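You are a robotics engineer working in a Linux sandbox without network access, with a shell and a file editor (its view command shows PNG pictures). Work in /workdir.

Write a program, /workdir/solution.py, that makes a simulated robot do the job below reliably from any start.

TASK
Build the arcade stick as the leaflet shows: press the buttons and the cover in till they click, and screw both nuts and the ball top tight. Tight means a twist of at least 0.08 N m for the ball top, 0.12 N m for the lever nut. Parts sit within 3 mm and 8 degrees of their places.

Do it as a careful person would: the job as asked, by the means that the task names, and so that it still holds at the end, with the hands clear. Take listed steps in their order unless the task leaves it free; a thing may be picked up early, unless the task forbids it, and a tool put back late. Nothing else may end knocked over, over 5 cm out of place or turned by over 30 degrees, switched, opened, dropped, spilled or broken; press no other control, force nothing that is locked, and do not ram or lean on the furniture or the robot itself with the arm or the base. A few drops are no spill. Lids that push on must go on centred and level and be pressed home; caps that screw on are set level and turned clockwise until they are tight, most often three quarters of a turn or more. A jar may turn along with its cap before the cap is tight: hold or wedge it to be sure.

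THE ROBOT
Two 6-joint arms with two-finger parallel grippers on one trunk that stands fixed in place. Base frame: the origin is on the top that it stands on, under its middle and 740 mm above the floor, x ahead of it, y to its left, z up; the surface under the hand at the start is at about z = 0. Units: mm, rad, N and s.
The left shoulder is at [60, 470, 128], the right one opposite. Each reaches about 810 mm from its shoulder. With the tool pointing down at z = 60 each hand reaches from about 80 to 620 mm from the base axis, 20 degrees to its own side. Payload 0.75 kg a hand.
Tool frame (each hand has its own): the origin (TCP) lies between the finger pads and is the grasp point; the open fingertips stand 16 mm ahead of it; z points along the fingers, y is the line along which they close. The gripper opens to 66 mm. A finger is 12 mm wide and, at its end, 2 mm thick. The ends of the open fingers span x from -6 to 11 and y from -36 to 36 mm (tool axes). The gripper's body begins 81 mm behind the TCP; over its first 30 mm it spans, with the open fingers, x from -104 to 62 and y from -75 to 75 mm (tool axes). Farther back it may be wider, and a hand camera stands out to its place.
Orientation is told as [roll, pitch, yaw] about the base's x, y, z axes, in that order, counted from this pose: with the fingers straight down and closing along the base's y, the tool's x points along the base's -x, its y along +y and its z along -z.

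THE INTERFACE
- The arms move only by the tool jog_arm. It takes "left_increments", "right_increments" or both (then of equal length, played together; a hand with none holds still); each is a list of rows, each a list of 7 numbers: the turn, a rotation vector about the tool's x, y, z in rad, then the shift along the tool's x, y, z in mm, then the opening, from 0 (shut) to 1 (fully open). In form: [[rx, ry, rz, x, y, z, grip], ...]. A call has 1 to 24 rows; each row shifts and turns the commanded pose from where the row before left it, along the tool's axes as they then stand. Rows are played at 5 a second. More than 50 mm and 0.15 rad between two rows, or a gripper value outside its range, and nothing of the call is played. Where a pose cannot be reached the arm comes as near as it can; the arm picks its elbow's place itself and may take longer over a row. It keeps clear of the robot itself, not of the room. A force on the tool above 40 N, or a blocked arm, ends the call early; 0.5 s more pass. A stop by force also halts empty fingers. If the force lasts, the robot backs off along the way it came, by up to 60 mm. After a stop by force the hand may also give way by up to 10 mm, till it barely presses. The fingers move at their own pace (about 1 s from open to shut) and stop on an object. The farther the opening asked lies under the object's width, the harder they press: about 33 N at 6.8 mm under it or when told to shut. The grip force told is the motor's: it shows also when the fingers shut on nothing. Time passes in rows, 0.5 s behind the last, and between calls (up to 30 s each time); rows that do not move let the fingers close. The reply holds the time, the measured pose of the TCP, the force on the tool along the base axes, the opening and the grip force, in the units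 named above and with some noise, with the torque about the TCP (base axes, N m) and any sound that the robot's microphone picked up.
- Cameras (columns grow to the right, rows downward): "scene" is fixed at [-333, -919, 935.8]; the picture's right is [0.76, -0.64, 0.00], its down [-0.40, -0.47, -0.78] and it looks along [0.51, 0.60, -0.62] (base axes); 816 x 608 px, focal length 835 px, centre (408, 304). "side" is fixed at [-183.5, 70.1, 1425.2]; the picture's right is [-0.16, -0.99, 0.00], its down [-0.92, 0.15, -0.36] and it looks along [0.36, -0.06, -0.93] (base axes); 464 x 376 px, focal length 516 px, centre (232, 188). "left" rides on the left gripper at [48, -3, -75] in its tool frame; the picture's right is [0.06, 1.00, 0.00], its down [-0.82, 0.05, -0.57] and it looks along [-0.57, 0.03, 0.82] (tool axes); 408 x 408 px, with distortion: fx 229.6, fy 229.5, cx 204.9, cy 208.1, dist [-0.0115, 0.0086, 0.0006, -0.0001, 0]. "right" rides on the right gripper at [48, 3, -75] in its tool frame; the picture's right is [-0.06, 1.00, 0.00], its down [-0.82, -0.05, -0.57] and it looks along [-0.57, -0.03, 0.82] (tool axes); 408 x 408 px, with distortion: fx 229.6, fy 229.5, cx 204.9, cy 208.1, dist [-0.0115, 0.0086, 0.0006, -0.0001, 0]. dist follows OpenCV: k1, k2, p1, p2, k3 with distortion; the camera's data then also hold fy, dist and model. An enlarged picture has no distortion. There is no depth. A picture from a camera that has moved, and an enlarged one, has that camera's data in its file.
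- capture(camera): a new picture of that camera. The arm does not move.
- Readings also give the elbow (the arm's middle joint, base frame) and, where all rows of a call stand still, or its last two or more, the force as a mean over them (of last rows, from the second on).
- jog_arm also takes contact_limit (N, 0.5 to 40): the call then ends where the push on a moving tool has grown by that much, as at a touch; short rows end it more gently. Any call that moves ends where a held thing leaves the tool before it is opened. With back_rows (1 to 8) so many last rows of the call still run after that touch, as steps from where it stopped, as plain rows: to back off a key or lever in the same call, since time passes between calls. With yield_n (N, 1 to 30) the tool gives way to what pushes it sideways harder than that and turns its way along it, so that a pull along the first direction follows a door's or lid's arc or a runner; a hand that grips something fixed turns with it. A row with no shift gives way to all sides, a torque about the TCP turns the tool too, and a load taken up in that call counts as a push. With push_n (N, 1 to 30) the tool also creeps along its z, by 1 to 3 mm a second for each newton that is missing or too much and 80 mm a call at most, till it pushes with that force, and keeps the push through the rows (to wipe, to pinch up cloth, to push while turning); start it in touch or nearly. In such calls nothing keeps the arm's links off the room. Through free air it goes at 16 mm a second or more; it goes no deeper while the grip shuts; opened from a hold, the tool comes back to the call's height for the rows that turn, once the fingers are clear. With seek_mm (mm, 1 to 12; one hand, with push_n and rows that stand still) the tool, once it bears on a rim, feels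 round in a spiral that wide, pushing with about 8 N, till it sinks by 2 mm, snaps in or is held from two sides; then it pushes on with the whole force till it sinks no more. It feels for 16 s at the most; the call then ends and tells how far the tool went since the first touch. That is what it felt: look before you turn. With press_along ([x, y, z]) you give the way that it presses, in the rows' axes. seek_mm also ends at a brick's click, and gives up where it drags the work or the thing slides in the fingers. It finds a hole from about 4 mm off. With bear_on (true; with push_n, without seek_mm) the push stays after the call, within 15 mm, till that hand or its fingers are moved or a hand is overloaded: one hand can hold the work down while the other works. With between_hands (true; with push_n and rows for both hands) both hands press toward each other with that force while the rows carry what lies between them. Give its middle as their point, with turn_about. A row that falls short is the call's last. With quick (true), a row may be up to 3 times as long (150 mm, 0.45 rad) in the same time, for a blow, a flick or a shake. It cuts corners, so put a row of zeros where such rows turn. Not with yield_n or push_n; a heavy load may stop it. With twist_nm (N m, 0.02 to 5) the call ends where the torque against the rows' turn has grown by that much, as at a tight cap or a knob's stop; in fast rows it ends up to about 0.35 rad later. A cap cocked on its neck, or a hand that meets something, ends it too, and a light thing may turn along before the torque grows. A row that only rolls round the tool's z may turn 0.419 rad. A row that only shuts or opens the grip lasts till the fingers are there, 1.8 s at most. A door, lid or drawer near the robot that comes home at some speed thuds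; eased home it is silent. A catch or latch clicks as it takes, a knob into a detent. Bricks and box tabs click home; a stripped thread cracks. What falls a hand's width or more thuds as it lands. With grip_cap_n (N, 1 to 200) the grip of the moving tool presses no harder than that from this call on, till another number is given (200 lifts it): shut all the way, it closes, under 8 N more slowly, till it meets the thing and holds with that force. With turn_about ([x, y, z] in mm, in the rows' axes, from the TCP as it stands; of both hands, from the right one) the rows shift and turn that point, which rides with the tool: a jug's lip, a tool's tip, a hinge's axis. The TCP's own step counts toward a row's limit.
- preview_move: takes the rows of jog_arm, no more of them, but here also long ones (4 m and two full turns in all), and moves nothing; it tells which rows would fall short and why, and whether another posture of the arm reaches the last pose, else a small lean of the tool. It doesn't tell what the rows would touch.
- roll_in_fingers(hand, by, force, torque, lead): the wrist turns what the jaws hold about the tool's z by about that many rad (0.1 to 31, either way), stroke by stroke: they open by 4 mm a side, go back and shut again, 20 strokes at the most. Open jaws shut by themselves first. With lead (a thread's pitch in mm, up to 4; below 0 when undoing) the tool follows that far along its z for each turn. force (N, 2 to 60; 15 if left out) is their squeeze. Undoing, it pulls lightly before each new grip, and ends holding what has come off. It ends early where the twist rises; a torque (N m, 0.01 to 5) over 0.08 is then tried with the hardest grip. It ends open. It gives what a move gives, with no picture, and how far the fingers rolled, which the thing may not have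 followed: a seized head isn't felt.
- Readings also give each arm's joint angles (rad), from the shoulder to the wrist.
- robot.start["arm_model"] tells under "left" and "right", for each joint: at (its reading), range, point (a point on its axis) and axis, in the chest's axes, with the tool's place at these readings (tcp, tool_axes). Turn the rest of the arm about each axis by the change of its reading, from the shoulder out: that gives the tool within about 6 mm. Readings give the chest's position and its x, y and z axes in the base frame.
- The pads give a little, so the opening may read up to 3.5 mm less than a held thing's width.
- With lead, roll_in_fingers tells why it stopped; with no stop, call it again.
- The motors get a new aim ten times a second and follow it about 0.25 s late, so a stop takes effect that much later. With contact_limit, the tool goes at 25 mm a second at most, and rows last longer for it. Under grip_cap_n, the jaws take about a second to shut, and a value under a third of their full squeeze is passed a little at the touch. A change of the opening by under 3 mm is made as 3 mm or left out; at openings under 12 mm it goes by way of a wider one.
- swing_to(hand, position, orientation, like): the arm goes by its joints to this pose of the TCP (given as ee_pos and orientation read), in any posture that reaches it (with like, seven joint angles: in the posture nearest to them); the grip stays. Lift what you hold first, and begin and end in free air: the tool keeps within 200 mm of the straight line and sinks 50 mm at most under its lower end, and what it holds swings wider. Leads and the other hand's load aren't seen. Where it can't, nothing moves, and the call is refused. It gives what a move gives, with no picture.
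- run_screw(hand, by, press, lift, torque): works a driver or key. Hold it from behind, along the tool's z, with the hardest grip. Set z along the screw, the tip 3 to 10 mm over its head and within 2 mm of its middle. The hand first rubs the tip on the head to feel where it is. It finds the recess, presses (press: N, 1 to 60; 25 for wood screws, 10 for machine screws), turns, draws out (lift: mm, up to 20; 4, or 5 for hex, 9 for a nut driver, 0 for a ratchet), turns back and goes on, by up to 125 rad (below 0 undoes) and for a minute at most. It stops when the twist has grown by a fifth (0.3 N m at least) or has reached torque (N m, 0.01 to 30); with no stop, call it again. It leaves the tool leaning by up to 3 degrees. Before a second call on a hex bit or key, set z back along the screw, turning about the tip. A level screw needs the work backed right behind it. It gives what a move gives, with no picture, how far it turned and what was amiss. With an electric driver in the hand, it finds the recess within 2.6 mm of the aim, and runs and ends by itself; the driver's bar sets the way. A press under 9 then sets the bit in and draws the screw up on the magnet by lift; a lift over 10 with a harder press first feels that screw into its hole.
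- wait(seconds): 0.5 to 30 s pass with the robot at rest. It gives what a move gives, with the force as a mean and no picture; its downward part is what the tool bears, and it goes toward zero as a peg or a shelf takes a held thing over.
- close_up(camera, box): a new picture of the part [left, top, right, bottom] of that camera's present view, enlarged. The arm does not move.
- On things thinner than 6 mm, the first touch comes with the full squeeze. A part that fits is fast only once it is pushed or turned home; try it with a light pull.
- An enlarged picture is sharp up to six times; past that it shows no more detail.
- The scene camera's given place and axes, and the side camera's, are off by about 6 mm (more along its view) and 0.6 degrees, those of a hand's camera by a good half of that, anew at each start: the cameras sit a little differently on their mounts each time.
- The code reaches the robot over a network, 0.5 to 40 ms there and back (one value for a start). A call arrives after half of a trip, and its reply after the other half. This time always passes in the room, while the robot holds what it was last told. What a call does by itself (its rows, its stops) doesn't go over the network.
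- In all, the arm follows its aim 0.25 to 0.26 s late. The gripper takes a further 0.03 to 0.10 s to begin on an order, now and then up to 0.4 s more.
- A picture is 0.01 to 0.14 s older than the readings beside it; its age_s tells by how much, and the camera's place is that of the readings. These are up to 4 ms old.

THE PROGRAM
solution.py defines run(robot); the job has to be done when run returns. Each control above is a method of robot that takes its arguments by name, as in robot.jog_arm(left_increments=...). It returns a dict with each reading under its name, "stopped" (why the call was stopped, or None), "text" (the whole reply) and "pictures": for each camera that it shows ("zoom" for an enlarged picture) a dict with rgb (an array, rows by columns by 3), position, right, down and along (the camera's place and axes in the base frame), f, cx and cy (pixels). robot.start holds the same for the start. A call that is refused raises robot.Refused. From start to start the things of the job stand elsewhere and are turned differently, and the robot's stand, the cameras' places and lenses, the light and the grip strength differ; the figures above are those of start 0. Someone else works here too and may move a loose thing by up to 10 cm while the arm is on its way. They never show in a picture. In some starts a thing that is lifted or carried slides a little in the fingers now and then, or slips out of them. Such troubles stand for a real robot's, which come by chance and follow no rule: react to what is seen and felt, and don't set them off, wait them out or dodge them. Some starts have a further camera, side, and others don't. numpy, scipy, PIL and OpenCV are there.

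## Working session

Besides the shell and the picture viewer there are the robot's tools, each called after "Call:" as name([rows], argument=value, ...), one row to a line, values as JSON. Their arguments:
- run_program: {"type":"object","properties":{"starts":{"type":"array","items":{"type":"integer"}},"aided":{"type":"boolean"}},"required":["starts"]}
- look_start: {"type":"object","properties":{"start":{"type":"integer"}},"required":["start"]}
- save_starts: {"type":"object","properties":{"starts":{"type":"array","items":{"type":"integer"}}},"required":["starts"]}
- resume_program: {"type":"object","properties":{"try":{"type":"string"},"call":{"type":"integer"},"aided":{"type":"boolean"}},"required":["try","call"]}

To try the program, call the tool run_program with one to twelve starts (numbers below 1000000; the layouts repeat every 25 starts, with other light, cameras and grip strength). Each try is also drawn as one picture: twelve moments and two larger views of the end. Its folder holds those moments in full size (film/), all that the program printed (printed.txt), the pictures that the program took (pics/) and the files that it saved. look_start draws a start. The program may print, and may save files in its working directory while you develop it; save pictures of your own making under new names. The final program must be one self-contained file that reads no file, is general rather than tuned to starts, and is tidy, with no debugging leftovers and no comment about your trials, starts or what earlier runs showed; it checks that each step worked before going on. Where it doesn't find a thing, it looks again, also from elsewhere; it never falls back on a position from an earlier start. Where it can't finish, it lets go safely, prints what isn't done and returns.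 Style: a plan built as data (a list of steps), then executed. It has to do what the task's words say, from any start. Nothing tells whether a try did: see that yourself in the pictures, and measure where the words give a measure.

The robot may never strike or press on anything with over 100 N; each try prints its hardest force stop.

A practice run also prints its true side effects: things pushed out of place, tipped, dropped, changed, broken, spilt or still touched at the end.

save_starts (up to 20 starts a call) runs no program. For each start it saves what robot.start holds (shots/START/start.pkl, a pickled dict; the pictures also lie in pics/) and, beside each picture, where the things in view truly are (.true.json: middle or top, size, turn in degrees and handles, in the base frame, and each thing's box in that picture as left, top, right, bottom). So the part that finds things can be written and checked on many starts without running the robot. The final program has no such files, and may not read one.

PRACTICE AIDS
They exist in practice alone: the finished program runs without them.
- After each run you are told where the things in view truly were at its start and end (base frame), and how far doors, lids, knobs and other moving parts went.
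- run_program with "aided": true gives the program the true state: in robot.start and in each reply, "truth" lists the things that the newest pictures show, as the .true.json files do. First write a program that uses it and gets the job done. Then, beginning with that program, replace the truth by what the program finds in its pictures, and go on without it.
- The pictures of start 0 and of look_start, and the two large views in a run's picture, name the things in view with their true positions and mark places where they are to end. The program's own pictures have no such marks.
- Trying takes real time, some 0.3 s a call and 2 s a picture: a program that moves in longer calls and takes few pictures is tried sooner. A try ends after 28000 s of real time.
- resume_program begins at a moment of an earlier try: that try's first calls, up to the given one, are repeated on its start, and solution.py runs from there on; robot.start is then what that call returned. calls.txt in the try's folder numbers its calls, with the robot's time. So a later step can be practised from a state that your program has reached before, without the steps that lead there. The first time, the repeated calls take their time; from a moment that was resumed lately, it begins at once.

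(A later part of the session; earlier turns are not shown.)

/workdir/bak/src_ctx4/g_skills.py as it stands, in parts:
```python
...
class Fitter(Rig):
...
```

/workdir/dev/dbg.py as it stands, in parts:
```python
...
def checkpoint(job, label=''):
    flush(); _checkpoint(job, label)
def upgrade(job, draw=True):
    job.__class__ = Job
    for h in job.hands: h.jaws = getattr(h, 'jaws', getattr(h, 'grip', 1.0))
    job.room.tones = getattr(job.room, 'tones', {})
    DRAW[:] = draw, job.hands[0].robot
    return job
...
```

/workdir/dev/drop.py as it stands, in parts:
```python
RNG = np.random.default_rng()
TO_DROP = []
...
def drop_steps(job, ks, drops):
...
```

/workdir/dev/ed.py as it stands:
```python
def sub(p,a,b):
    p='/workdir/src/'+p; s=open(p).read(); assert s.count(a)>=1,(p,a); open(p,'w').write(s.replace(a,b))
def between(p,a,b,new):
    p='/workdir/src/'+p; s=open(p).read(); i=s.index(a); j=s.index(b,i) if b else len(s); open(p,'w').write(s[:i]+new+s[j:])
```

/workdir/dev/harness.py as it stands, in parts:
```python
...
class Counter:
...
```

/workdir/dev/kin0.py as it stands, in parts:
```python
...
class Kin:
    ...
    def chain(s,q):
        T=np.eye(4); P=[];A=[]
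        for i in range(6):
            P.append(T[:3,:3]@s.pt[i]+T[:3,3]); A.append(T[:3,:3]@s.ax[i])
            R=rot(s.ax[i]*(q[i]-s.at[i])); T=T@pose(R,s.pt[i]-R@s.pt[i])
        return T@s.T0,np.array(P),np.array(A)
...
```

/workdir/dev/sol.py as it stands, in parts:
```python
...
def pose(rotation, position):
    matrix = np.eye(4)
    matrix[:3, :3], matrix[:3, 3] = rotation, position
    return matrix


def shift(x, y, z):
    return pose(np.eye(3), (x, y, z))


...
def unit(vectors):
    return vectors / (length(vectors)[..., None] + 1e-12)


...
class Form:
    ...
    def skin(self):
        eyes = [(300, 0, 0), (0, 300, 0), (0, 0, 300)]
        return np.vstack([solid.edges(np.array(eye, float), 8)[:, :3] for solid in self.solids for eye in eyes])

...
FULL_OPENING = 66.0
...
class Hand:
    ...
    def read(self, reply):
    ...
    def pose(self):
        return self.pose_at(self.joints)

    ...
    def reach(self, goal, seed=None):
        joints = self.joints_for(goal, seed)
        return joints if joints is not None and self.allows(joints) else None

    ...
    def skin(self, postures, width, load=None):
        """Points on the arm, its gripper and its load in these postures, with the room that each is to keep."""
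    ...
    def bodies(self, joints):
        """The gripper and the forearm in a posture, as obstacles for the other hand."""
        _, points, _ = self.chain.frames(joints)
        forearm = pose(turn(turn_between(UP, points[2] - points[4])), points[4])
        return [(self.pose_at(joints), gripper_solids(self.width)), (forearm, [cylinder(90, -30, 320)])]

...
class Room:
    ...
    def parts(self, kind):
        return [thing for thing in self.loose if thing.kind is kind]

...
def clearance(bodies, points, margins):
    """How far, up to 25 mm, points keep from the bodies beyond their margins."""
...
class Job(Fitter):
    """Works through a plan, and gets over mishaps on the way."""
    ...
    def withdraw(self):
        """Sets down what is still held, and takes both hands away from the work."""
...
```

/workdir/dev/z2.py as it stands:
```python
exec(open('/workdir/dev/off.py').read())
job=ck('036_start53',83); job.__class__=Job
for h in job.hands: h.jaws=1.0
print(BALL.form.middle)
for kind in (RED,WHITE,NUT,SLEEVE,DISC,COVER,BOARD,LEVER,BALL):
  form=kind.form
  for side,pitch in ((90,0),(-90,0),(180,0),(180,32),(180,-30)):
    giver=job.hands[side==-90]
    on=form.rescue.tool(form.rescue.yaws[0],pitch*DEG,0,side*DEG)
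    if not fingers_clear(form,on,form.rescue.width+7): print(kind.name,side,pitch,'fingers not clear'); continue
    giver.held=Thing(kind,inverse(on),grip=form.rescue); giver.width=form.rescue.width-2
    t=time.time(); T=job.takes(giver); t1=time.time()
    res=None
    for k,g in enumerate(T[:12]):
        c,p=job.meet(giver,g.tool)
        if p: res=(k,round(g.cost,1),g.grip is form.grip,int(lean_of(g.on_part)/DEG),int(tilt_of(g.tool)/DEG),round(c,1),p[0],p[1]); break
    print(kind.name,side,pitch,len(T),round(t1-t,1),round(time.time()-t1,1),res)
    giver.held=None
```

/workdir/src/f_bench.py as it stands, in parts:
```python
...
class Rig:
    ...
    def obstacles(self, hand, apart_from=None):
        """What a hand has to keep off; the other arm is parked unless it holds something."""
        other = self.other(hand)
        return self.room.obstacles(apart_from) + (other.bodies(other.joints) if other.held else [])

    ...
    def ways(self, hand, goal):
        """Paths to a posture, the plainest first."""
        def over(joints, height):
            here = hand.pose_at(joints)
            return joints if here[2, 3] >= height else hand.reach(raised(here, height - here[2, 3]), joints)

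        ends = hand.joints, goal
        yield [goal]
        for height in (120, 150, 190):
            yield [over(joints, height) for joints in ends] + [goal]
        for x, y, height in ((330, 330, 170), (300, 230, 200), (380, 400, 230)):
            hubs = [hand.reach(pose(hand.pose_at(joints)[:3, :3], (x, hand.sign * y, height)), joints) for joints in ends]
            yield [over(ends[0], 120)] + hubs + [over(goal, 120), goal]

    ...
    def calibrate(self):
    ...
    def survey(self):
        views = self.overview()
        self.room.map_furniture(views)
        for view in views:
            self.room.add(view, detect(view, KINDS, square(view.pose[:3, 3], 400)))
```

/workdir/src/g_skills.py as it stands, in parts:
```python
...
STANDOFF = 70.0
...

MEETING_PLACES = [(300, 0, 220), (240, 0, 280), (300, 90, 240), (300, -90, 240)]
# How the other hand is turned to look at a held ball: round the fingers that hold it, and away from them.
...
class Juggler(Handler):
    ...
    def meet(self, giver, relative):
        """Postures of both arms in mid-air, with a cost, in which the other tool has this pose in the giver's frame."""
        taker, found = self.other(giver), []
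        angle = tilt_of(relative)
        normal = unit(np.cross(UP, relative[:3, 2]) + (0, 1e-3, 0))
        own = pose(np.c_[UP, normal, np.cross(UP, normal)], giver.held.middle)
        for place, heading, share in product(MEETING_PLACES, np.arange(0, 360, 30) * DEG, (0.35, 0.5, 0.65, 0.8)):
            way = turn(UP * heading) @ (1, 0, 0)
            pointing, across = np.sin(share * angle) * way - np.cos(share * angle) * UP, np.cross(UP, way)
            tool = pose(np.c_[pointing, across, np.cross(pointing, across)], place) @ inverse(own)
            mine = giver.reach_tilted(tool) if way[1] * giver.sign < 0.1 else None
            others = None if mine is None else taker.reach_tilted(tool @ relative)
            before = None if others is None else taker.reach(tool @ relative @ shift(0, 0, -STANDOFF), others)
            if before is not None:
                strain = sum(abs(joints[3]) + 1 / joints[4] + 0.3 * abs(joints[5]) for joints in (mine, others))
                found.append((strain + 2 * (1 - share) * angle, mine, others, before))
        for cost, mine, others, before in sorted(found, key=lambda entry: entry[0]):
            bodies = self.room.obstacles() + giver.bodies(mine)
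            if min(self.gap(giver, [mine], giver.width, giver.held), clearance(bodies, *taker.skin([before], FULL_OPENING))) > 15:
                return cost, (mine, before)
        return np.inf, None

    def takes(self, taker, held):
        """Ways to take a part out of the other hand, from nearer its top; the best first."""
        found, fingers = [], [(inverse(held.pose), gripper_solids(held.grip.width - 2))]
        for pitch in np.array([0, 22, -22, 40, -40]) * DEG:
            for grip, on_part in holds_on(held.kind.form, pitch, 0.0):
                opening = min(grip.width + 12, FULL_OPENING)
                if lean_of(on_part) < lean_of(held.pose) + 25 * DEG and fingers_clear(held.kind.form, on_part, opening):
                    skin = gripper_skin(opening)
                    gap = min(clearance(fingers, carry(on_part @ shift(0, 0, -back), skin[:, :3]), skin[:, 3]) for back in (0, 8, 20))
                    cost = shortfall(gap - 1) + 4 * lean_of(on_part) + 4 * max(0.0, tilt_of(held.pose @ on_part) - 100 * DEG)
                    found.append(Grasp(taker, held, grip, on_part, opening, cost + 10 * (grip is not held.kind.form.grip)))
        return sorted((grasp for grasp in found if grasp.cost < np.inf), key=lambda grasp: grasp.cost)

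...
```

View /workdir/runs/039_start53/film.png

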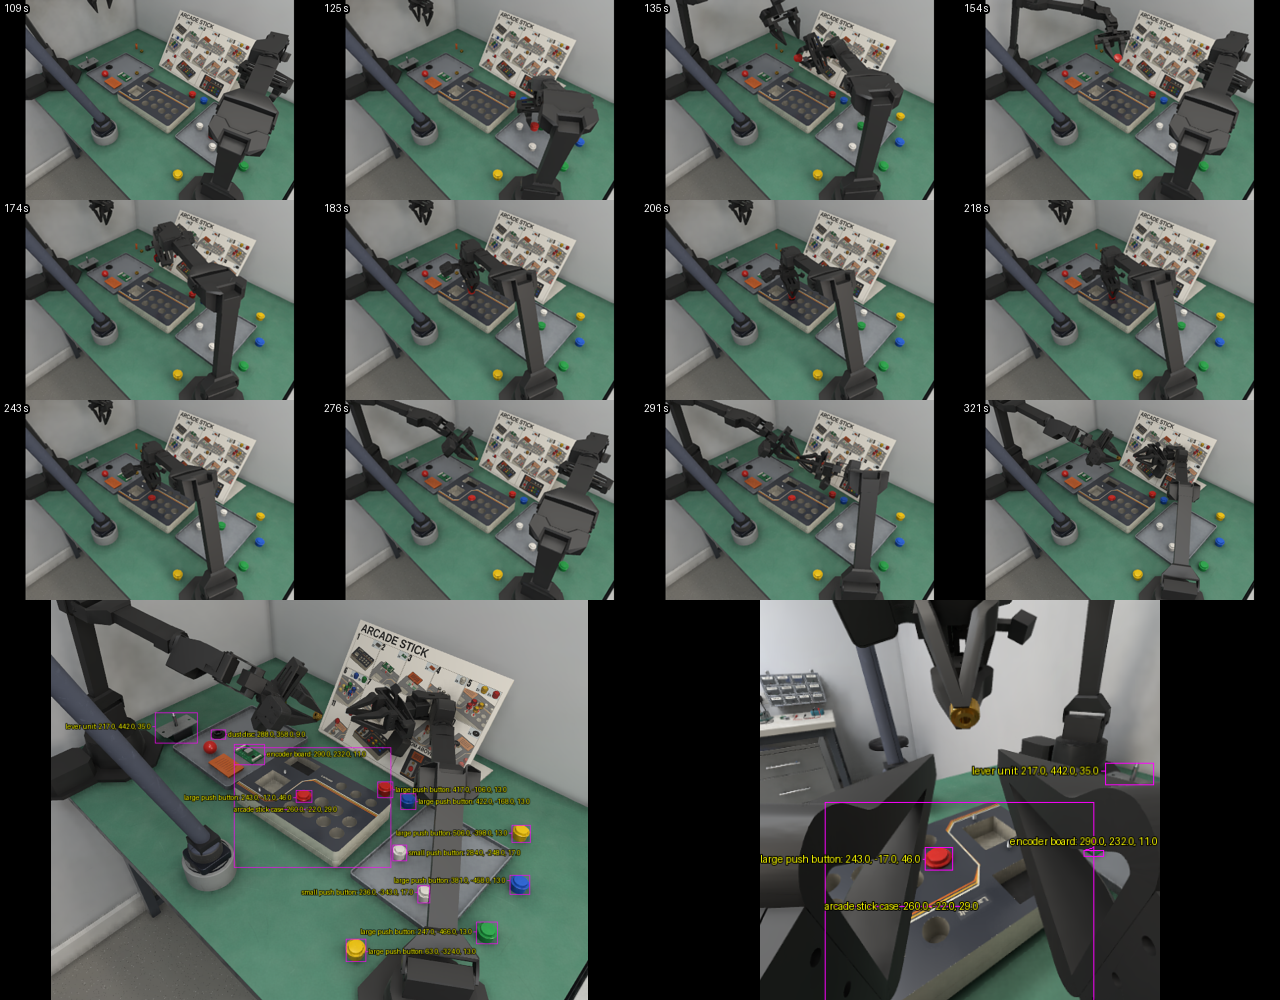

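```bash
cd /workdir; python3 - <<'E'
exec(open('/workdir/dev/ed.py').read())
between('g_skills.py','''        for cost, mine, others, before in sorted(found''','''    def takes(''','''        for cost, tool, mine, before in sorted(found, key=lambda entry: entry[0]):
            after = giver.reach(tool @ shift(0, 0, -STANDOFF), mine)
            if after is not None and clearance(giver.bodies(mine), *taker.skin([before], FULL_OPENING)) > 15:
                skins = giver.skin([mine, after], FULL_OPENING), taker.skin([before], FULL_OPENING)
                if all(clearance(self.room.obstacles(), points, margins + 45) > 0 for points, margins in skins):
                    return cost, (mine, before)
        return np.inf, None

''')
sub('g_skills.py','angle, mine, others, before))','angle, tool, mine, before))')
sub('g_skills.py','[(300, 0, 220), (240, 0, 280), (300, 90, 240), (300, -90, 240)]','[(290, 0, 220), (230, 0, 250), (260, 90, 240), (260, -90, 240)]')
sub('f_bench.py','''        for x, y, height in ((330, 330, 170)''','''        inward = shift(*70 * unit((hand.chain.shoulder - hand.pose[:3, 3]) * (1, 1, 0)))
        yield [hand.reach(inward @ hand.pose, hand.joints), goal]
        for x, y, height in ((330, 330, 170)''')
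E
cat >> dev/drop.py <<'E'
_choices = Fitter.choices
def _only_last(job, step):
    last = job.room.parts(step.kind)[-1]
    return (g for g in _choices(job, step) if g.thing is last or step in TO_DROP)
Fitter.choices = _only_last
E
cat > dev/r2.py <<'E'

def run(robot):
    job = Job(Counter(robot)); job.calibrate(); job.survey(); upgrade(job); checkpoint(job, 'surveyed')
    group = int(abs(robot.start['left_ee_pos'][1] * 10) + abs(robot.start['right_ee_pos'][0] * 10) + RNG.integers(2)) % 2
    ks = [0, 1, 2, int(RNG.choice([5, 7])), int(RNG.choice([9, 11]))] if group else [13, 14, 16, 17, 18]
    drop_steps(job, ks, ks)
    job.withdraw()
E
dev/build.sh dev/harness.py dev/dbg.py dev/full.py dev/drop.py dev/r2.py; python3 dev/z2.py | cut -c1-110 | awk '{print}' | grep -c None; python3 dev/z2.py | grep None
```

```text
2580 solution.py
0
Traceback (most recent call last):
  File "/workdir/dev/z2.py", line 12, in <module>
    t=time.time(); T=job.takes(giver); t1=time.time()
                     ~~~~~~~~~^^^^^^^
TypeError: Juggler.takes() missing 1 required positional argument: 'held'
Traceback (most recent call last):
  File "/workdir/dev/z2.py", line 12, in <module>
    t=time.time(); T=job.takes(giver); t1=time.time()
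                     ~~~~~~~~~^^^^^^^
TypeError: Juggler.takes() missing 1 required positional argument: 'held'
```

Call:
run_program(starts=[100,101,102,103,104,105,106,107,108,109,110,111])

```text
start 100: the program crashed; ended at 366 s after 199 calls; force stops 0; side effects: none; picture: runs/040_start100/film.png
truly, at the start (base frame, mm): arcade stick case middle [252.0, -15.0, 29.0], turned -89.0 degrees; lever unit middle [278.0, 341.0, 39.0], turned -19.0 degrees; shaft sleeve middle [130.0, 324.0, 16.0], turned 77.0 degrees; dust disc middle [397.0, 357.0, 9.0], turned 13.0 degrees; encoder board middle [589.0, 286.0, 7.0], turned 24.0 degrees; large push button middle [284.0, -310.0, 17.0], turned -90.0 degrees; large push button middle [424.0, 29.0, 13.0], turned -159.0 degrees; large push button middle [233.0, -511.0, 13.0], turned -64.0 degrees; large push button middle [442.0, -487.0, 13.0], turned -73.0 degrees; large push button middle [270.0, -382.0, 17.0], turned -151.0 degrees; large push button middle [346.0, -310.0, 17.0], turned -90.0 degrees; large push button middle [411.0, -180.0, 13.0], turned -135.0 degrees; large push button middle [423.0, -329.0, 17.0], turned 91.0 degrees; small push button middle [124.0, -200.0, 13.0], turned 149.0 degrees; small push button middle [284.0, -248.0, 17.0], turned -90.0 degrees; small push button middle [211.0, -312.0, 17.0], turned -130.0 degrees
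truly, at the end (base frame, mm): arcade stick case middle [252.0, -15.0, 29.0], turned -89.0 degrees; lever unit middle [278.0, 341.0, 39.0], turned -19.0 degrees; shaft sleeve middle [130.0, 324.0, 16.0], turned 77.0 degrees; dust disc middle [397.0, 357.0, 9.0], turned 13.0 degrees; encoder board middle [97.0, 223.0, 7.0], turned 61.0 degrees; large push button middle [284.0, -310.0, 17.0], turned -90.0 degrees; large push button middle [424.0, 29.0, 13.0], turned -159.0 degrees; large push button middle [233.0, -511.0, 13.0], turned -64.0 degrees; large push button middle [442.0, -487.0, 13.0], turned -73.0 degrees; large push button middle [270.0, -382.0, 17.0], turned -151.0 degrees; large push button middle [346.0, -310.0, 17.0], turned -90.0 degrees; large push button middle [411.0, -180.0, 13.0], turned -135.0 degrees; large push button middle [423.0, -329.0, 17.0], turned 91.0 degrees; small push button middle [124.0, -200.0, 13.0], turned 149.0 degrees; small push button middle [284.0, -248.0, 17.0], turned -90.0 degrees; small push button middle [211.0, -312.0, 17.0], turned -130.0 degrees
83 map off: {}
93 Try DROP encoder board at [457.5  186.91 120.16] 20.3587260707602
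94 Trying again: the encoder board has slipped out
182 Trying again: the encoder board does not go onto its seat
Traceback (most recent call last):
  File "solution.py", line 2579, in run
    drop_steps(job, ks, ks)
    ~~~~~~~~~~^^^^^^^^^^^^^
  File "solution.py", line 2564, in drop_steps
    try: job.carry_out(PLAN[k])
         ~~~~~~~~~~~~~^^^^^^^^^
  File "solution.py", line 2529, in _step
    _carry(job, step)
    ~~~~~~^^^^^^^^^^^
  File "solution.py", line 2363, in carry_out
    self.fetch(step)
    ~~~~~~~~~~^^^^^^
  File "solution.py", line 2166, in fetch
    self.take(step)
    ~~~~~~~~~^^^^^^
  File "solution.py", line 2153, in take
    if grasp.hand.permits(grasp.postures):
       ~~~~~~~~~~~~~~~~~~^^^^^^^^^^^^^^^^
  File "solution.py", line 1069, in permits
    text = self.robot.preview_move(**{self.side + "_increments": rows_through([self.command] + poses, 1.0)})["text"]
           ~~~~~~~~~~~~~~~~~~~~~~~^^^^^^^^^^^^^^^^^^^^^^^^^^^^^^^^^^^^^^^^^^^^^^^^^^^^^^^^^^^^^^^^^^^^^^^^^^
  File "solution.py", line 2438, in call
    self.trace.write(f"{self.n} {name} {side} rows={len(k.get(side + '_increments', []))} p={r[side + '_ee_pos']} F={r[side + '_force']} w={r[side + '_width']} g={r[side + '_finger_force']} stop={r['stopped']} {extra}\n")
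                                                                                             ~^^^^^^^^^^^^^^^^^^
KeyError: 'left_ee_pos'

start 101: the program crashed; ended at 697 s after 336 calls; force stops 0; side effects: none; picture: runs/040_start101/film.png
truly, at the start (base frame, mm): arcade stick case middle [275.0, -15.0, 29.0], turned -90.0 degrees; lever unit middle [257.0, 348.0, 39.0], turned -90.0 degrees; shaft sleeve middle [356.0, 318.0, 20.0], turned 54.0 degrees; dust disc middle [475.0, 250.0, 5.0], turned -165.0 degrees; encoder board middle [301.0, 242.0, 11.0], turned -90.0 degrees; large push button middle [284.0, -310.0, 17.0], turned -90.0 degrees; large push button middle [368.0, -248.0, 17.0], turned 135.0 degrees; large push button middle [238.0, -394.0, 17.0], turned 27.0 degrees; large push button middle [387.0, -397.0, 17.0], turned -77.0 degrees; large push button middle [108.0, -120.0, 13.0], turned 88.0 degrees; large push button middle [346.0, -310.0, 17.0], turned -90.0 degrees; large push button middle [408.0, -326.0, 17.0], turned -172.0 degrees; small push button middle [41.0, -335.0, 13.0], turned -17.0 degrees; small push button middle [284.0, -248.0, 17.0], turned -90.0 degrees; small push button middle [425.0, -96.0, 13.0], turned 53.0 degrees; bay cover middle [229.0, 242.0, 9.0], turned -90.0 degrees
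truly, at the end (base frame, mm): arcade stick case middle [275.0, -15.0, 29.0], turned -90.0 degrees; lever unit middle [257.0, 348.0, 39.0], turned -90.0 degrees; shaft sleeve middle [356.0, 318.0, 20.0], turned 54.0 degrees; dust disc middle [475.0, 250.0, 5.0], turned -165.0 degrees; encoder board middle [336.0, 68.0, 34.0], turned -90.0 degrees; large push button middle [258.0, -9.0, 46.0], turned -159.0 degrees; large push button middle [364.0, -240.0, 17.0], turned 123.0 degrees; large push button middle [238.0, -393.0, 17.0], turned 27.0 degrees; large push button middle [386.0, -396.0, 17.0], turned -75.0 degrees; large push button middle [108.0, -120.0, 13.0], turned 88.0 degrees; large push button middle [346.0, -309.0, 17.0], turned -90.0 degrees; large push button middle [198.0, -296.0, 17.0], turned -39.0 degrees; large push button middle [586.0, -396.0, 16.0], turned -77.0 degrees; small push button middle [41.0, -335.0, 13.0], turned -17.0 degrees; small push button middle [337.0, -50.0, 46.0], turned -152.0 degrees; small push button middle [425.0, -96.0, 13.0], turned 53.0 degrees
83 map off: {}
92 Try DROP encoder board at [306.99 200.44 121.25] 17.81481471428593
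93 Trying again: the encoder board has slipped out
136 Try DROP cover at [276.81 151.89 102.36] 49.762929031111895
137 Trying again: the cover has slipped out
193 Try DROP white button at [ 288.73 -201.41  107.17] 40.23457500863486
194 Trying again: the white button has slipped out
211 Trying again: the white button has moved
262 Try DROP red button at [ 269.78 -243.35  109.95] 27.935351014575318
263 Trying again: the red button has slipped out
326 Try DROP blue button at [ 362.85 -277.84  103.72] 20.991157233457866
327 Trying again: the blue button has slipped out
Traceback (most recent call last):
  File "solution.py", line 2579, in run
    drop_steps(job, ks, ks)
    ~~~~~~~~~~^^^^^^^^^^^^^
  File "solution.py", line 2564, in drop_steps
    try: job.carry_out(PLAN[k])
         ~~~~~~~~~~~~~^^^^^^^^^
  File "solution.py", line 2529, in _step
    _carry(job, step)
    ~~~~~~^^^^^^^^^^^
  File "solution.py", line 2363, in carry_out
    self.fetch(step)
    ~~~~~~~~~~^^^^^^
  File "solution.py", line 2166, in fetch
    self.take(step)
    ~~~~~~~~~^^^^^^
  File "solution.py", line 2153, in take
    if grasp.hand.permits(grasp.postures):
       ~~~~~~~~~~~~~~~~~~^^^^^^^^^^^^^^^^
  File "solution.py", line 1069, in permits
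    text = self.robot.preview_move(**{self.side + "_increments": rows_through([self.command] + poses, 1.0)})["text"]
           ~~~~~~~~~~~~~~~~~~~~~~~^^^^^^^^^^^^^^^^^^^^^^^^^^^^^^^^^^^^^^^^^^^^^^^^^^^^^^^^^^^^^^^^^^^^^^^^^^
  File "solution.py", line 2438, in call
    self.trace.write(f"{self.n} {name} {side} rows={len(k.get(side + '_increments', []))} p={r[side + '_ee_pos']} F={r[side + '_force']} w={r[side + '_width']} g={r[side + '_finger_force']} stop={r['stopped']} {extra}\n")
                                                                                             ~^^^^^^^^^^^^^^^^^^
KeyError: 'right_ee_pos'

start 102: the program crashed; ended at 239 s after 129 calls; force stops 0; side effects: none; picture: runs/040_start102/film.png
truly, at the start (base frame, mm): arcade stick case middle [275.0, 35.0, 29.0], turned -90.0 degrees; lever unit middle [228.0, 417.0, 39.0], turned 44.0 degrees; shaft sleeve middle [491.0, 447.0, 16.0], turned -24.0 degrees; dust disc middle [408.0, 308.0, 9.0], turned -7.0 degrees; encoder board middle [540.0, 335.0, 7.0], turned 8.0 degrees; large push button middle [284.0, -260.0, 17.0], turned -90.0 degrees; large push button middle [427.0, 105.0, 13.0], turned -100.0 degrees; large push button middle [369.0, -437.0, 13.0], turned 17.0 degrees; large push button middle [365.0, -321.0, 17.0], turned 118.0 degrees; large push button middle [222.0, -198.0, 17.0], turned -90.0 degrees; large push button middle [346.0, -260.0, 17.0], turned -90.0 degrees; large push button middle [205.0, -442.0, 13.0], turned -138.0 degrees; large push button middle [89.0, -134.0, 13.0], turned -101.0 degrees; small push button middle [282.0, -436.0, 13.0], turned -102.0 degrees; small push button middle [284.0, -198.0, 17.0], turned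 -90.0 degrees; small push button middle [70.0, -217.0, 13.0], turned 93.0 degrees
truly, at the end (base frame, mm): arcade stick case middle [275.0, 35.0, 29.0], turned -90.0 degrees; lever unit middle [228.0, 417.0, 39.0], turned 44.0 degrees; shaft sleeve middle [491.0, 447.0, 16.0], turned -24.0 degrees; dust disc middle [408.0, 308.0, 9.0], turned -7.0 degrees; encoder board middle [337.0, 118.0, 34.0], turned -90.0 degrees; large push button middle [284.0, -260.0, 17.0], turned -90.0 degrees; large push button middle [427.0, 105.0, 13.0], turned -100.0 degrees; large push button middle [369.0, -437.0, 13.0], turned 17.0 degrees; large push button middle [365.0, -321.0, 17.0], turned 118.0 degrees; large push button middle [222.0, -198.0, 17.0], turned -90.0 degrees; large push button middle [346.0, -260.0, 17.0], turned -90.0 degrees; large push button middle [205.0, -442.0, 13.0], turned -138.0 degrees; large push button middle [89.0, -134.0, 13.0], turned -101.0 degrees; small push button middle [282.0, -436.0, 13.0], turned -102.0 degrees; small push button middle [284.0, -198.0, 17.0], turned -90.0 degrees; small push button middle [70.0, -217.0, 13.0], turned 93.0 degrees
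83 map off: {}
93 Try DROP encoder board at [513.74 322.54  85.76] 17.829384136975005
94 Trying again: the encoder board has slipped out
Traceback (most recent call last):
  File "solution.py", line 2579, in run
    drop_steps(job, ks, ks)
    ~~~~~~~~~~^^^^^^^^^^^^^
  File "solution.py", line 2564, in drop_steps
    try: job.carry_out(PLAN[k])
         ~~~~~~~~~~~~~^^^^^^^^^
  File "solution.py", line 2529, in _step
    _carry(job, step)
    ~~~~~~^^^^^^^^^^^
  File "solution.py", line 2363, in carry_out
    self.fetch(step)
    ~~~~~~~~~~^^^^^^
  File "solution.py", line 2166, in fetch
    self.take(step)
    ~~~~~~~~~^^^^^^
  File "solution.py", line 2153, in take
    if grasp.hand.permits(grasp.postures):
       ~~~~~~~~~~~~~~~~~~^^^^^^^^^^^^^^^^
  File "solution.py", line 1069, in permits
    text = self.robot.preview_move(**{self.side + "_increments": rows_through([self.command] + poses, 1.0)})["text"]
           ~~~~~~~~~~~~~~~~~~~~~~~^^^^^^^^^^^^^^^^^^^^^^^^^^^^^^^^^^^^^^^^^^^^^^^^^^^^^^^^^^^^^^^^^^^^^^^^^^
  File "solution.py", line 2438, in call
    self.trace.write(f"{self.n} {name} {side} rows={len(k.get(side + '_increments', []))} p={r[side + '_ee_pos']} F={r[side + '_force']} w={r[side + '_width']} g={r[side + '_finger_force']} stop={r['stopped']} {extra}\n")
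                                                                                             ~^^^^^^^^^^^^^^^^^^
KeyError: 'left_ee_pos'

start 103: the program crashed; ended at 143 s after 84 calls; force stops 0; side effects: none; picture: runs/040_start103/film.png
truly, at the start (base frame, mm): arcade stick case middle [260.0, -22.0, 29.0], turned -87.0 degrees; lever unit middle [217.0, 442.0, 35.0], turned -90.0 degrees; shaft sleeve middle [521.0, 398.0, 16.0], turned -179.0 degrees; dust disc middle [288.0, 358.0, 9.0], turned 95.0 degrees; encoder board middle [290.0, 232.0, 11.0], turned -90.0 degrees; large push button middle [284.0, -310.0, 17.0], turned -90.0 degrees; large push button middle [417.0, -106.0, 13.0], turned 114.0 degrees; large push button middle [63.0, -324.0, 13.0], turned -21.0 degrees; large push button middle [506.0, -398.0, 13.0], turned 151.0 degrees; large push button middle [247.0, -466.0, 13.0], turned 43.0 degrees; large push button middle [346.0, -310.0, 17.0], turned -90.0 degrees; large push button middle [381.0, -458.0, 13.0], turned -21.0 degrees; large push button middle [422.0, -168.0, 13.0], turned 18.0 degrees; small push button middle [236.0, -343.0, 17.0], turned -146.0 degrees; small push button middle [284.0, -248.0, 17.0], turned -90.0 degrees; small push button middle [415.0, -276.0, 17.0], turned 89.0 degrees
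truly, at the end (base frame, mm): arcade stick case middle [260.0, -22.0, 29.0], turned -87.0 degrees; lever unit middle [217.0, 442.0, 35.0], turned -90.0 degrees; shaft sleeve middle [521.0, 398.0, 16.0], turned -179.0 degrees; dust disc middle [288.0, 358.0, 9.0], turned 95.0 degrees; encoder board middle [290.0, 232.0, 11.0], turned -90.0 degrees; large push button middle [284.0, -310.0, 17.0], turned -90.0 degrees; large push button middle [417.0, -106.0, 13.0], turned 114.0 degrees; large push button middle [63.0, -324.0, 13.0], turned -21.0 degrees; large push button middle [506.0, -398.0, 13.0], turned 151.0 degrees; large push button middle [247.0, -466.0, 13.0], turned 43.0 degrees; large push button middle [346.0, -310.0, 17.0], turned -90.0 degrees; large push button middle [381.0, -458.0, 13.0], turned -21.0 degrees; large push button middle [422.0, -168.0, 13.0], turned 18.0 degrees; small push button middle [236.0, -343.0, 17.0], turned -146.0 degrees; small push button middle [284.0, -248.0, 17.0], turned -90.0 degrees; small push button middle [415.0, -276.0, 17.0], turned 89.0 degrees
Traceback (most recent call last):
  File "solution.py", line 2579, in run
    drop_steps(job, ks, ks)
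    ~~~~~~~~~~^^^^^^^^^^^^^
  File "solution.py", line 2564, in drop_steps
    try: job.carry_out(PLAN[k])
         ~~~~~~~~~~~~~^^^^^^^^^
  File "solution.py", line 2529, in _step
    _carry(job, step)
    ~~~~~~^^^^^^^^^^^
  File "solution.py", line 2363, in carry_out
    self.fetch(step)
    ~~~~~~~~~~^^^^^^
  File "solution.py", line 2166, in fetch
    self.take(step)
    ~~~~~~~~~^^^^^^
  File "solution.py", line 2153, in take
    if grasp.hand.permits(grasp.postures):
       ~~~~~~~~~~~~~~~~~~^^^^^^^^^^^^^^^^
  File "solution.py", line 1069, in permits
    text = self.robot.preview_move(**{self.side + "_increments": rows_through([self.command] + poses, 1.0)})["text"]
           ~~~~~~~~~~~~~~~~~~~~~~~^^^^^^^^^^^^^^^^^^^^^^^^^^^^^^^^^^^^^^^^^^^^^^^^^^^^^^^^^^^^^^^^^^^^^^^^^^
  File "solution.py", line 2438, in call
    self.trace.write(f"{self.n} {name} {side} rows={len(k.get(side + '_increments', []))} p={r[side + '_ee_pos']} F={r[side + '_force']} w={r[side + '_width']} g={r[side + '_finger_force']} stop={r['stopped']} {extra}\n")
                                                                                             ~^^^^^^^^^^^^^^^^^^
KeyError: 'left_ee_pos'

start 104: the program crashed; ended at 454 s after 213 calls; force stops 0; side effects: none; picture: runs/040_start104/film.png
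truly, at the start (base frame, mm): arcade stick case middle [275.0, -15.0, 29.0], turned -90.0 degrees; lever unit middle [320.0, 357.0, 39.0], turned -18.0 degrees; shaft sleeve middle [564.0, 297.0, 16.0], turned 68.0 degrees; dust disc middle [320.0, 474.0, 5.0], turned 58.0 degrees; encoder board middle [301.0, 242.0, 11.0], turned -90.0 degrees; large push button middle [284.0, -310.0, 17.0], turned -90.0 degrees; large push button middle [420.0, -61.0, 13.0], turned 34.0 degrees; large push button middle [416.0, -265.0, 17.0], turned -54.0 degrees; large push button middle [390.0, -396.0, 17.0], turned -179.0 degrees; large push button middle [107.0, -114.0, 13.0], turned -42.0 degrees; large push button middle [346.0, -310.0, 17.0], turned -90.0 degrees; large push button middle [506.0, -328.0, 13.0], turned 133.0 degrees; large push button middle [229.0, -472.0, 13.0], turned -149.0 degrees; small push button middle [227.0, -383.0, 17.0], turned 155.0 degrees; small push button middle [284.0, -248.0, 17.0], turned -90.0 degrees; small push button middle [412.0, -467.0, 13.0], turned -5.0 degrees
truly, at the end (base frame, mm): arcade stick case middle [275.0, -15.0, 29.0], turned -90.0 degrees; lever unit middle [320.0, 357.0, 39.0], turned -18.0 degrees; shaft sleeve middle [564.0, 297.0, 16.0], turned 68.0 degrees; dust disc middle [320.0, 474.0, 5.0], turned 58.0 degrees; encoder board middle [314.0, 169.0, 19.0], turned -89.0 degrees; large push button middle [284.0, -310.0, 17.0], turned -90.0 degrees; large push button middle [420.0, -61.0, 13.0], turned 34.0 degrees; large push button middle [416.0, -265.0, 17.0], turned -54.0 degrees; large push button middle [390.0, -396.0, 17.0], turned -179.0 degrees; large push button middle [107.0, -114.0, 13.0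], turned -42.0 degrees; large push button middle [346.0, -310.0, 17.0], turned -90.0 degrees; large push button middle [506.0, -328.0, 13.0], turned 133.0 degrees; large push button middle [229.0, -472.0, 13.0], turned -149.0 degrees; small push button middle [227.0, -383.0, 17.0], turned 155.0 degrees; small push button middle [284.0, -248.0, 17.0], turned -90.0 degrees; small push button middle [412.0, -467.0, 13.0], turned -5.0 degrees
83 map off: {}
92 Try DROP encoder board at [307.97 170.28 118.37] 43.180809891901404
93 Trying again: the encoder board has slipped out
212 Stopped no encoder board is to be seen
Traceback (most recent call last):
  File "solution.py", line 2579, in run
    drop_steps(job, ks, ks)
    ~~~~~~~~~~^^^^^^^^^^^^^
  File "solution.py", line 2564, in drop_steps
    try: job.carry_out(PLAN[k])
         ~~~~~~~~~~~~~^^^^^^^^^
  File "solution.py", line 2529, in _step
    _carry(job, step)
    ~~~~~~^^^^^^^^^^^
  File "solution.py", line 2363, in carry_out
    self.fetch(step)
    ~~~~~~~~~~^^^^^^
  File "solution.py", line 2166, in fetch
    self.take(step)
    ~~~~~~~~~^^^^^^
  File "solution.py", line 2153, in take
    if grasp.hand.permits(grasp.postures):
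       ~~~~~~~~~~~~~~~~~~^^^^^^^^^^^^^^^^
  File "solution.py", line 1069, in permits
    text = self.robot.preview_move(**{self.side + "_increments": rows_through([self.command] + poses, 1.0)})["text"]
           ~~~~~~~~~~~~~~~~~~~~~~~^^^^^^^^^^^^^^^^^^^^^^^^^^^^^^^^^^^^^^^^^^^^^^^^^^^^^^^^^^^^^^^^^^^^^^^^^^
  File "solution.py", line 2438, in call
    self.trace.write(f"{self.n} {name} {side} rows={len(k.get(side + '_increments', []))} p={r[side + '_ee_pos']} F={r[side + '_force']} w={r[side + '_width']} g={r[side + '_finger_force']} stop={r['stopped']} {extra}\n")
                                                                                             ~^^^^^^^^^^^^^^^^^^
KeyError: 'left_ee_pos'

start 105: the program crashed; ended at 142 s after 84 calls; force stops 0; side effects: none; picture: runs/040_start105/film.png
truly, at the start (base frame, mm): arcade stick case middle [275.0, -15.0, 29.0], turned -90.0 degrees; lever unit middle [242.0, 334.0, 39.0], turned -89.0 degrees; shaft sleeve middle [435.0, 97.0, 16.0], turned -161.0 degrees; dust disc middle [265.0, 447.0, 5.0], turned 165.0 degrees; encoder board middle [288.0, 229.0, 11.0], turned -89.0 degrees; large push button middle [284.0, -310.0, 17.0], turned -90.0 degrees; large push button middle [412.0, -121.0, 13.0], turned 101.0 degrees; large push button middle [345.0, -370.0, 17.0], turned -143.0 degrees; large push button middle [209.0, -349.0, 17.0], turned 130.0 degrees; large push button middle [418.0, -366.0, 17.0], turned -76.0 degrees; large push button middle [346.0, -310.0, 17.0], turned -90.0 degrees; large push button middle [205.0, -259.0, 17.0], turned 119.0 degrees; large push button middle [439.0, -491.0, 13.0], turned 125.0 degrees; small push button middle [137.0, -120.0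, 13.0], turned 113.0 degrees; small push button middle [284.0, -248.0, 17.0], turned -90.0 degrees; small push button middle [219.0, -452.0, 13.0], turned 115.0 degrees
truly, at the end (base frame, mm): arcade stick case middle [275.0, -15.0, 29.0], turned -90.0 degrees; lever unit middle [242.0, 334.0, 39.0], turned -89.0 degrees; shaft sleeve middle [435.0, 97.0, 16.0], turned -161.0 degrees; dust disc middle [265.0, 447.0, 5.0], turned 165.0 degrees; encoder board middle [288.0, 229.0, 11.0], turned -89.0 degrees; large push button middle [284.0, -310.0, 17.0], turned -90.0 degrees; large push button middle [412.0, -121.0, 13.0], turned 101.0 degrees; large push button middle [345.0, -370.0, 17.0], turned -143.0 degrees; large push button middle [209.0, -349.0, 17.0], turned 130.0 degrees; large push button middle [418.0, -366.0, 17.0], turned -76.0 degrees; large push button middle [346.0, -310.0, 17.0], turned -90.0 degrees; large push button middle [205.0, -259.0, 17.0], turned 119.0 degrees; large push button middle [439.0, -491.0, 13.0], turned 125.0 degrees; small push button middle [137.0, -120.0, 13.0], turned 113.0 degrees; small push button middle [284.0, -248.0, 17.0], turned -90.0 degrees; small push button middle [219.0, -452.0, 13.0], turned 115.0 degrees
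Traceback (most recent call last):
  File "solution.py", line 2579, in run
    drop_steps(job, ks, ks)
    ~~~~~~~~~~^^^^^^^^^^^^^
  File "solution.py", line 2564, in drop_steps
    try: job.carry_out(PLAN[k])
         ~~~~~~~~~~~~~^^^^^^^^^
  File "solution.py", line 2529, in _step
    _carry(job, step)
    ~~~~~~^^^^^^^^^^^
  File "solution.py", line 2363, in carry_out
    self.fetch(step)
    ~~~~~~~~~~^^^^^^
  File "solution.py", line 2166, in fetch
    self.take(step)
    ~~~~~~~~~^^^^^^
  File "solution.py", line 2153, in take
    if grasp.hand.permits(grasp.postures):
       ~~~~~~~~~~~~~~~~~~^^^^^^^^^^^^^^^^
  File "solution.py", line 1069, in permits
    text = self.robot.preview_move(**{self.side + "_increments": rows_through([self.command] + poses, 1.0)})["text"]
           ~~~~~~~~~~~~~~~~~~~~~~~^^^^^^^^^^^^^^^^^^^^^^^^^^^^^^^^^^^^^^^^^^^^^^^^^^^^^^^^^^^^^^^^^^^^^^^^^^
  File "solution.py", line 2438, in call
    self.trace.write(f"{self.n} {name} {side} rows={len(k.get(side + '_increments', []))} p={r[side + '_ee_pos']} F={r[side + '_force']} w={r[side + '_width']} g={r[side + '_finger_force']} stop={r['stopped']} {extra}\n")
                                                                                             ~^^^^^^^^^^^^^^^^^^
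KeyError: 'left_ee_pos'

start 106: the program crashed; ended at 145 s after 84 calls; force stops 0; side effects: none; picture: runs/040_start106/film.png
truly, at the start (base frame, mm): arcade stick case middle [268.0, -15.0, 29.0], turned -89.0 degrees; lever unit middle [542.0, 278.0, 35.0], turned 99.0 degrees; shaft sleeve middle [156.0, 286.0, 16.0], turned 171.0 degrees; dust disc middle [372.0, 276.0, 9.0], turned 135.0 degrees; encoder board middle [250.0, 364.0, 11.0], turned 179.0 degrees; large push button middle [284.0, -310.0, 17.0], turned -90.0 degrees; large push button middle [414.0, -456.0, 13.0], turned 3.0 degrees; large push button middle [207.0, -326.0, 17.0], turned -59.0 degrees; large push button middle [98.0, -81.0, 13.0], turned -150.0 degrees; large push button middle [548.0, -265.0, 13.0], turned 70.0 degrees; large push button middle [346.0, -310.0, 17.0], turned -90.0 degrees; large push button middle [354.0, -385.0, 17.0], turned -22.0 degrees; large push button middle [55.0, -316.0, 13.0], turned -160.0 degrees; small push button middle [219.0, -460.0, 13.0], turned -159.0 degrees; small push button middle [284.0, -248.0, 17.0], turned -90.0 degrees; small push button middle [311.0, -467.0, 13.0], turned 26.0 degrees
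truly, at the end (base frame, mm): arcade stick case middle [268.0, -15.0, 29.0], turned -89.0 degrees; lever unit middle [542.0, 278.0, 35.0], turned 99.0 degrees; shaft sleeve middle [156.0, 286.0, 16.0], turned 171.0 degrees; dust disc middle [372.0, 276.0, 9.0], turned 135.0 degrees; encoder board middle [250.0, 364.0, 11.0], turned 179.0 degrees; large push button middle [284.0, -310.0, 17.0], turned -90.0 degrees; large push button middle [414.0, -456.0, 13.0], turned 3.0 degrees; large push button middle [207.0, -326.0, 17.0], turned -59.0 degrees; large push button middle [98.0, -81.0, 13.0], turned -150.0 degrees; large push button middle [548.0, -265.0, 13.0], turned 70.0 degrees; large push button middle [346.0, -310.0, 17.0], turned -90.0 degrees; large push button middle [354.0, -385.0, 17.0], turned -22.0 degrees; large push button middle [55.0, -316.0, 13.0], turned -160.0 degrees; small push button middle [219.0, -460.0, 13.0], turned -159.0 degrees; small push button middle [284.0, -248.0, 17.0], turned -90.0 degrees; small push button middle [311.0, -467.0, 13.0], turned 26.0 degrees
83 map off: {'white button': 2}
Traceback (most recent call last):
  File "solution.py", line 2579, in run
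    drop_steps(job, ks, ks)
    ~~~~~~~~~~^^^^^^^^^^^^^
  File "solution.py", line 2564, in drop_steps
    try: job.carry_out(PLAN[k])
         ~~~~~~~~~~~~~^^^^^^^^^
  File "solution.py", line 2529, in _step
    _carry(job, step)
    ~~~~~~^^^^^^^^^^^
  File "solution.py", line 2363, in carry_out
    self.fetch(step)
    ~~~~~~~~~~^^^^^^
  File "solution.py", line 2166, in fetch
    self.take(step)
    ~~~~~~~~~^^^^^^
  File "solution.py", line 2153, in take
    if grasp.hand.permits(grasp.postures):
       ~~~~~~~~~~~~~~~~~~^^^^^^^^^^^^^^^^
  File "solution.py", line 1069, in permits
    text = self.robot.preview_move(**{self.side + "_increments": rows_through([self.command] + poses, 1.0)})["text"]
           ~~~~~~~~~~~~~~~~~~~~~~~^^^^^^^^^^^^^^^^^^^^^^^^^^^^^^^^^^^^^^^^^^^^^^^^^^^^^^^^^^^^^^^^^^^^^^^^^^
  File "solution.py", line 2438, in call
    self.trace.write(f"{self.n} {name} {side} rows={len(k.get(side + '_increments', []))} p={r[side + '_ee_pos']} F={r[side + '_force']} w={r[side + '_width']} g={r[side + '_finger_force']} stop={r['stopped']} {extra}\n")
                                                                                             ~^^^^^^^^^^^^^^^^^^
KeyError: 'left_ee_pos'

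start 107: the program crashed; ended at 291 s after 155 calls; force stops 0; side effects: none; picture: runs/040_start107/film.png
truly, at the start (base frame, mm): arcade stick case middle [258.0, -8.0, 29.0], turned -90.0 degrees; lever unit middle [273.0, 449.0, 35.0], turned 149.0 degrees; shaft sleeve middle [147.0, 210.0, 16.0], turned -40.0 degrees; dust disc middle [236.0, 319.0, 9.0], turned -70.0 degrees; encoder board middle [301.0, 242.0, 11.0], turned -90.0 degrees; large push button middle [284.0, -310.0, 17.0], turned -90.0 degrees; large push button middle [529.0, -310.0, 13.0], turned -150.0 degrees; large push button middle [231.0, -327.0, 17.0], turned 130.0 degrees; large push button middle [152.0, -313.0, 13.0], turned -3.0 degrees; large push button middle [297.0, -387.0, 17.0], turned -158.0 degrees; large push button middle [346.0, -310.0, 17.0], turned -90.0 degrees; large push button middle [409.0, -346.0, 17.0], turned -21.0 degrees; large push button middle [349.0, -470.0, 13.0], turned 137.0 degrees; small push button middle [235.0, -465.0, 13.0], turned 175.0 degrees; small push button middle [284.0, -248.0, 17.0], turned -90.0 degrees; small push button middle [260.0, -192.0, 13.0], turned -92.0 degrees
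truly, at the end (base frame, mm): arcade stick case middle [258.0, -8.0, 29.0], turned -90.0 degrees; lever unit middle [273.0, 449.0, 35.0], turned 149.0 degrees; shaft sleeve middle [147.0, 210.0, 16.0], turned -40.0 degrees; dust disc middle [236.0, 322.0, 9.0], turned -69.0 degrees; encoder board middle [319.0, 75.0, 34.0], turned -89.0 degrees; large push button middle [284.0, -310.0, 17.0], turned -90.0 degrees; large push button middle [529.0, -310.0, 13.0], turned -150.0 degrees; large push button middle [231.0, -327.0, 17.0], turned 130.0 degrees; large push button middle [152.0, -313.0, 13.0], turned -3.0 degrees; large push button middle [297.0, -387.0, 17.0], turned -158.0 degrees; large push button middle [346.0, -310.0, 17.0], turned -90.0 degrees; large push button middle [409.0, -346.0, 17.0], turned -21.0 degrees; large push button middle [349.0, -470.0, 13.0], turned 137.0 degrees; small push button middle [235.0, -465.0, 13.0], turned 175.0 degrees; small push button middle [284.0, -248.0, 17.0], turned -90.0 degrees; small push button middle [260.0, -192.0, 13.0], turned -92.0 degrees
83 map off: {}
92 Try DROP encoder board at [315.41 189.38 118.92] 28.766754087884355
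93 Trying again: the encoder board has slipped out
143 Try DROP cover at [250.51 202.23 111.65] 39.49910491861323
144 Trying again: the cover has slipped out
Traceback (most recent call last):
  File "solution.py", line 2579, in run
    drop_steps(job, ks, ks)
    ~~~~~~~~~~^^^^^^^^^^^^^
  File "solution.py", line 2564, in drop_steps
    try: job.carry_out(PLAN[k])
         ~~~~~~~~~~~~~^^^^^^^^^
  File "solution.py", line 2529, in _step
    _carry(job, step)
    ~~~~~~^^^^^^^^^^^
  File "solution.py", line 2363, in carry_out
    self.fetch(step)
    ~~~~~~~~~~^^^^^^
  File "solution.py", line 2166, in fetch
    self.take(step)
    ~~~~~~~~~^^^^^^
  File "solution.py", line 2153, in take
    if grasp.hand.permits(grasp.postures):
       ~~~~~~~~~~~~~~~~~~^^^^^^^^^^^^^^^^
  File "solution.py", line 1069, in permits
    text = self.robot.preview_move(**{self.side + "_increments": rows_through([self.command] + poses, 1.0)})["text"]
           ~~~~~~~~~~~~~~~~~~~~~~~^^^^^^^^^^^^^^^^^^^^^^^^^^^^^^^^^^^^^^^^^^^^^^^^^^^^^^^^^^^^^^^^^^^^^^^^^^
  File "solution.py", line 2438, in call
    self.trace.write(f"{self.n} {name} {side} rows={len(k.get(side + '_increments', []))} p={r[side + '_ee_pos']} F={r[side + '_force']} w={r[side + '_width']} g={r[side + '_finger_force']} stop={r['stopped']} {extra}\n")
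                                                                                             ~^^^^^^^^^^^^^^^^^^
KeyError: 'left_ee_pos'

start 108: the program crashed; ended at 577 s after 284 calls; force stops 0; side effects: none; picture: runs/040_start108/film.png
truly, at the start (base frame, mm): arcade stick case middle [275.0, -15.0, 29.0], turned -90.0 degrees; lever unit middle [256.0, 363.0, 39.0], turned 66.0 degrees; shaft sleeve middle [155.0, 129.0, 16.0], turned 144.0 degrees; dust disc middle [559.0, 264.0, 5.0], turned -99.0 degrees; encoder board middle [364.0, 291.0, 11.0], turned -58.0 degrees; large push button middle [284.0, -310.0, 17.0], turned -90.0 degrees; large push button middle [423.0, 42.0, 13.0], turned 85.0 degrees; large push button middle [121.0, -296.0, 13.0], turned 50.0 degrees; large push button middle [524.0, -326.0, 13.0], turned 153.0 degrees; large push button middle [430.0, -281.0, 17.0], turned -168.0 degrees; large push button middle [346.0, -310.0, 17.0], turned -90.0 degrees; large push button middle [421.0, -389.0, 17.0], turned -32.0 degrees; large push button middle [254.0, -359.0, 17.0], turned -16.0 degrees; small push button middle [149.0, -199.0, 13.0], turned -162.0 degrees; small push button middle [284.0, -248.0, 17.0], turned -90.0 degrees; small push button middle [220.0, -436.0, 13.0], turned -90.0 degrees
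truly, at the end (base frame, mm): arcade stick case middle [275.0, -15.0, 29.0], turned -90.0 degrees; lever unit middle [256.0, 363.0, 39.0], turned 66.0 degrees; shaft sleeve middle [155.0, 129.0, 16.0], turned 144.0 degrees; dust disc middle [559.0, 264.0, 5.0], turned -99.0 degrees; encoder board middle [338.0, 68.0, 34.0], turned -90.0 degrees; large push button middle [284.0, -310.0, 17.0], turned -90.0 degrees; large push button middle [423.0, 42.0, 13.0], turned 85.0 degrees; large push button middle [121.0, -296.0, 13.0], turned 50.0 degrees; large push button middle [524.0, -326.0, 13.0], turned 153.0 degrees; large push button middle [430.0, -281.0, 17.0], turned -168.0 degrees; large push button middle [346.0, -310.0, 17.0], turned -90.0 degrees; large push button middle [421.0, -389.0, 17.0], turned -32.0 degrees; large push button middle [254.0, -359.0, 17.0], turned -16.0 degrees; small push button middle [149.0, -199.0, 13.0], turned -162.0 degrees; small push button middle [387.0, 23.0, 13.0], turned -147.0 degrees; small push button middle [220.0, -436.0, 13.0], turned -90.0 degrees
83 map off: {}
95 Try DROP encoder board at [355.89 177.74 109.99] 37.6157093341027
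96 Trying again: the encoder board has slipped out
172 Try DROP cover at [304.78 125.16 131.55] 19.991802900890004
173 Trying again: the cover has slipped out
224 Trying again: the right hand cannot reach there
225 Trying again: the right hand cannot reach there
226 Trying again: the right hand cannot reach there
227 Trying again: the right hand cannot reach there
228 Trying again: the right hand cannot reach there
229 Trying again: the right hand cannot reach there
230 Trying again: the right hand cannot reach there
231 Trying again: the right hand cannot reach there
232 Trying again: the right hand cannot reach there
233 Stopped the cover could not be fitted
244 Try DROP white button at [ 321.93 -121.12  150.73] 29.652816652162716
245 Trying again: the white button has slipped out
Traceback (most recent call last):
  File "solution.py", line 2579, in run
    drop_steps(job, ks, ks)
    ~~~~~~~~~~^^^^^^^^^^^^^
  File "solution.py", line 2564, in drop_steps
    try: job.carry_out(PLAN[k])
         ~~~~~~~~~~~~~^^^^^^^^^
  File "solution.py", line 2529, in _step
    _carry(job, step)
    ~~~~~~^^^^^^^^^^^
  File "solution.py", line 2363, in carry_out
    self.fetch(step)
    ~~~~~~~~~~^^^^^^
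  File "solution.py", line 2166, in fetch
    self.take(step)
    ~~~~~~~~~^^^^^^
  File "solution.py", line 2153, in take
    if grasp.hand.permits(grasp.postures):
       ~~~~~~~~~~~~~~~~~~^^^^^^^^^^^^^^^^
  File "solution.py", line 1069, in permits
    text = self.robot.preview_move(**{self.side + "_increments": rows_through([self.command] + poses, 1.0)})["text"]
           ~~~~~~~~~~~~~~~~~~~~~~~^^^^^^^^^^^^^^^^^^^^^^^^^^^^^^^^^^^^^^^^^^^^^^^^^^^^^^^^^^^^^^^^^^^^^^^^^^
  File "solution.py", line 2438, in call
    self.trace.write(f"{self.n} {name} {side} rows={len(k.get(side + '_increments', []))} p={r[side + '_ee_pos']} F={r[side + '_force']} w={r[side + '_width']} g={r[side + '_finger_force']} stop={r['stopped']} {extra}\n")
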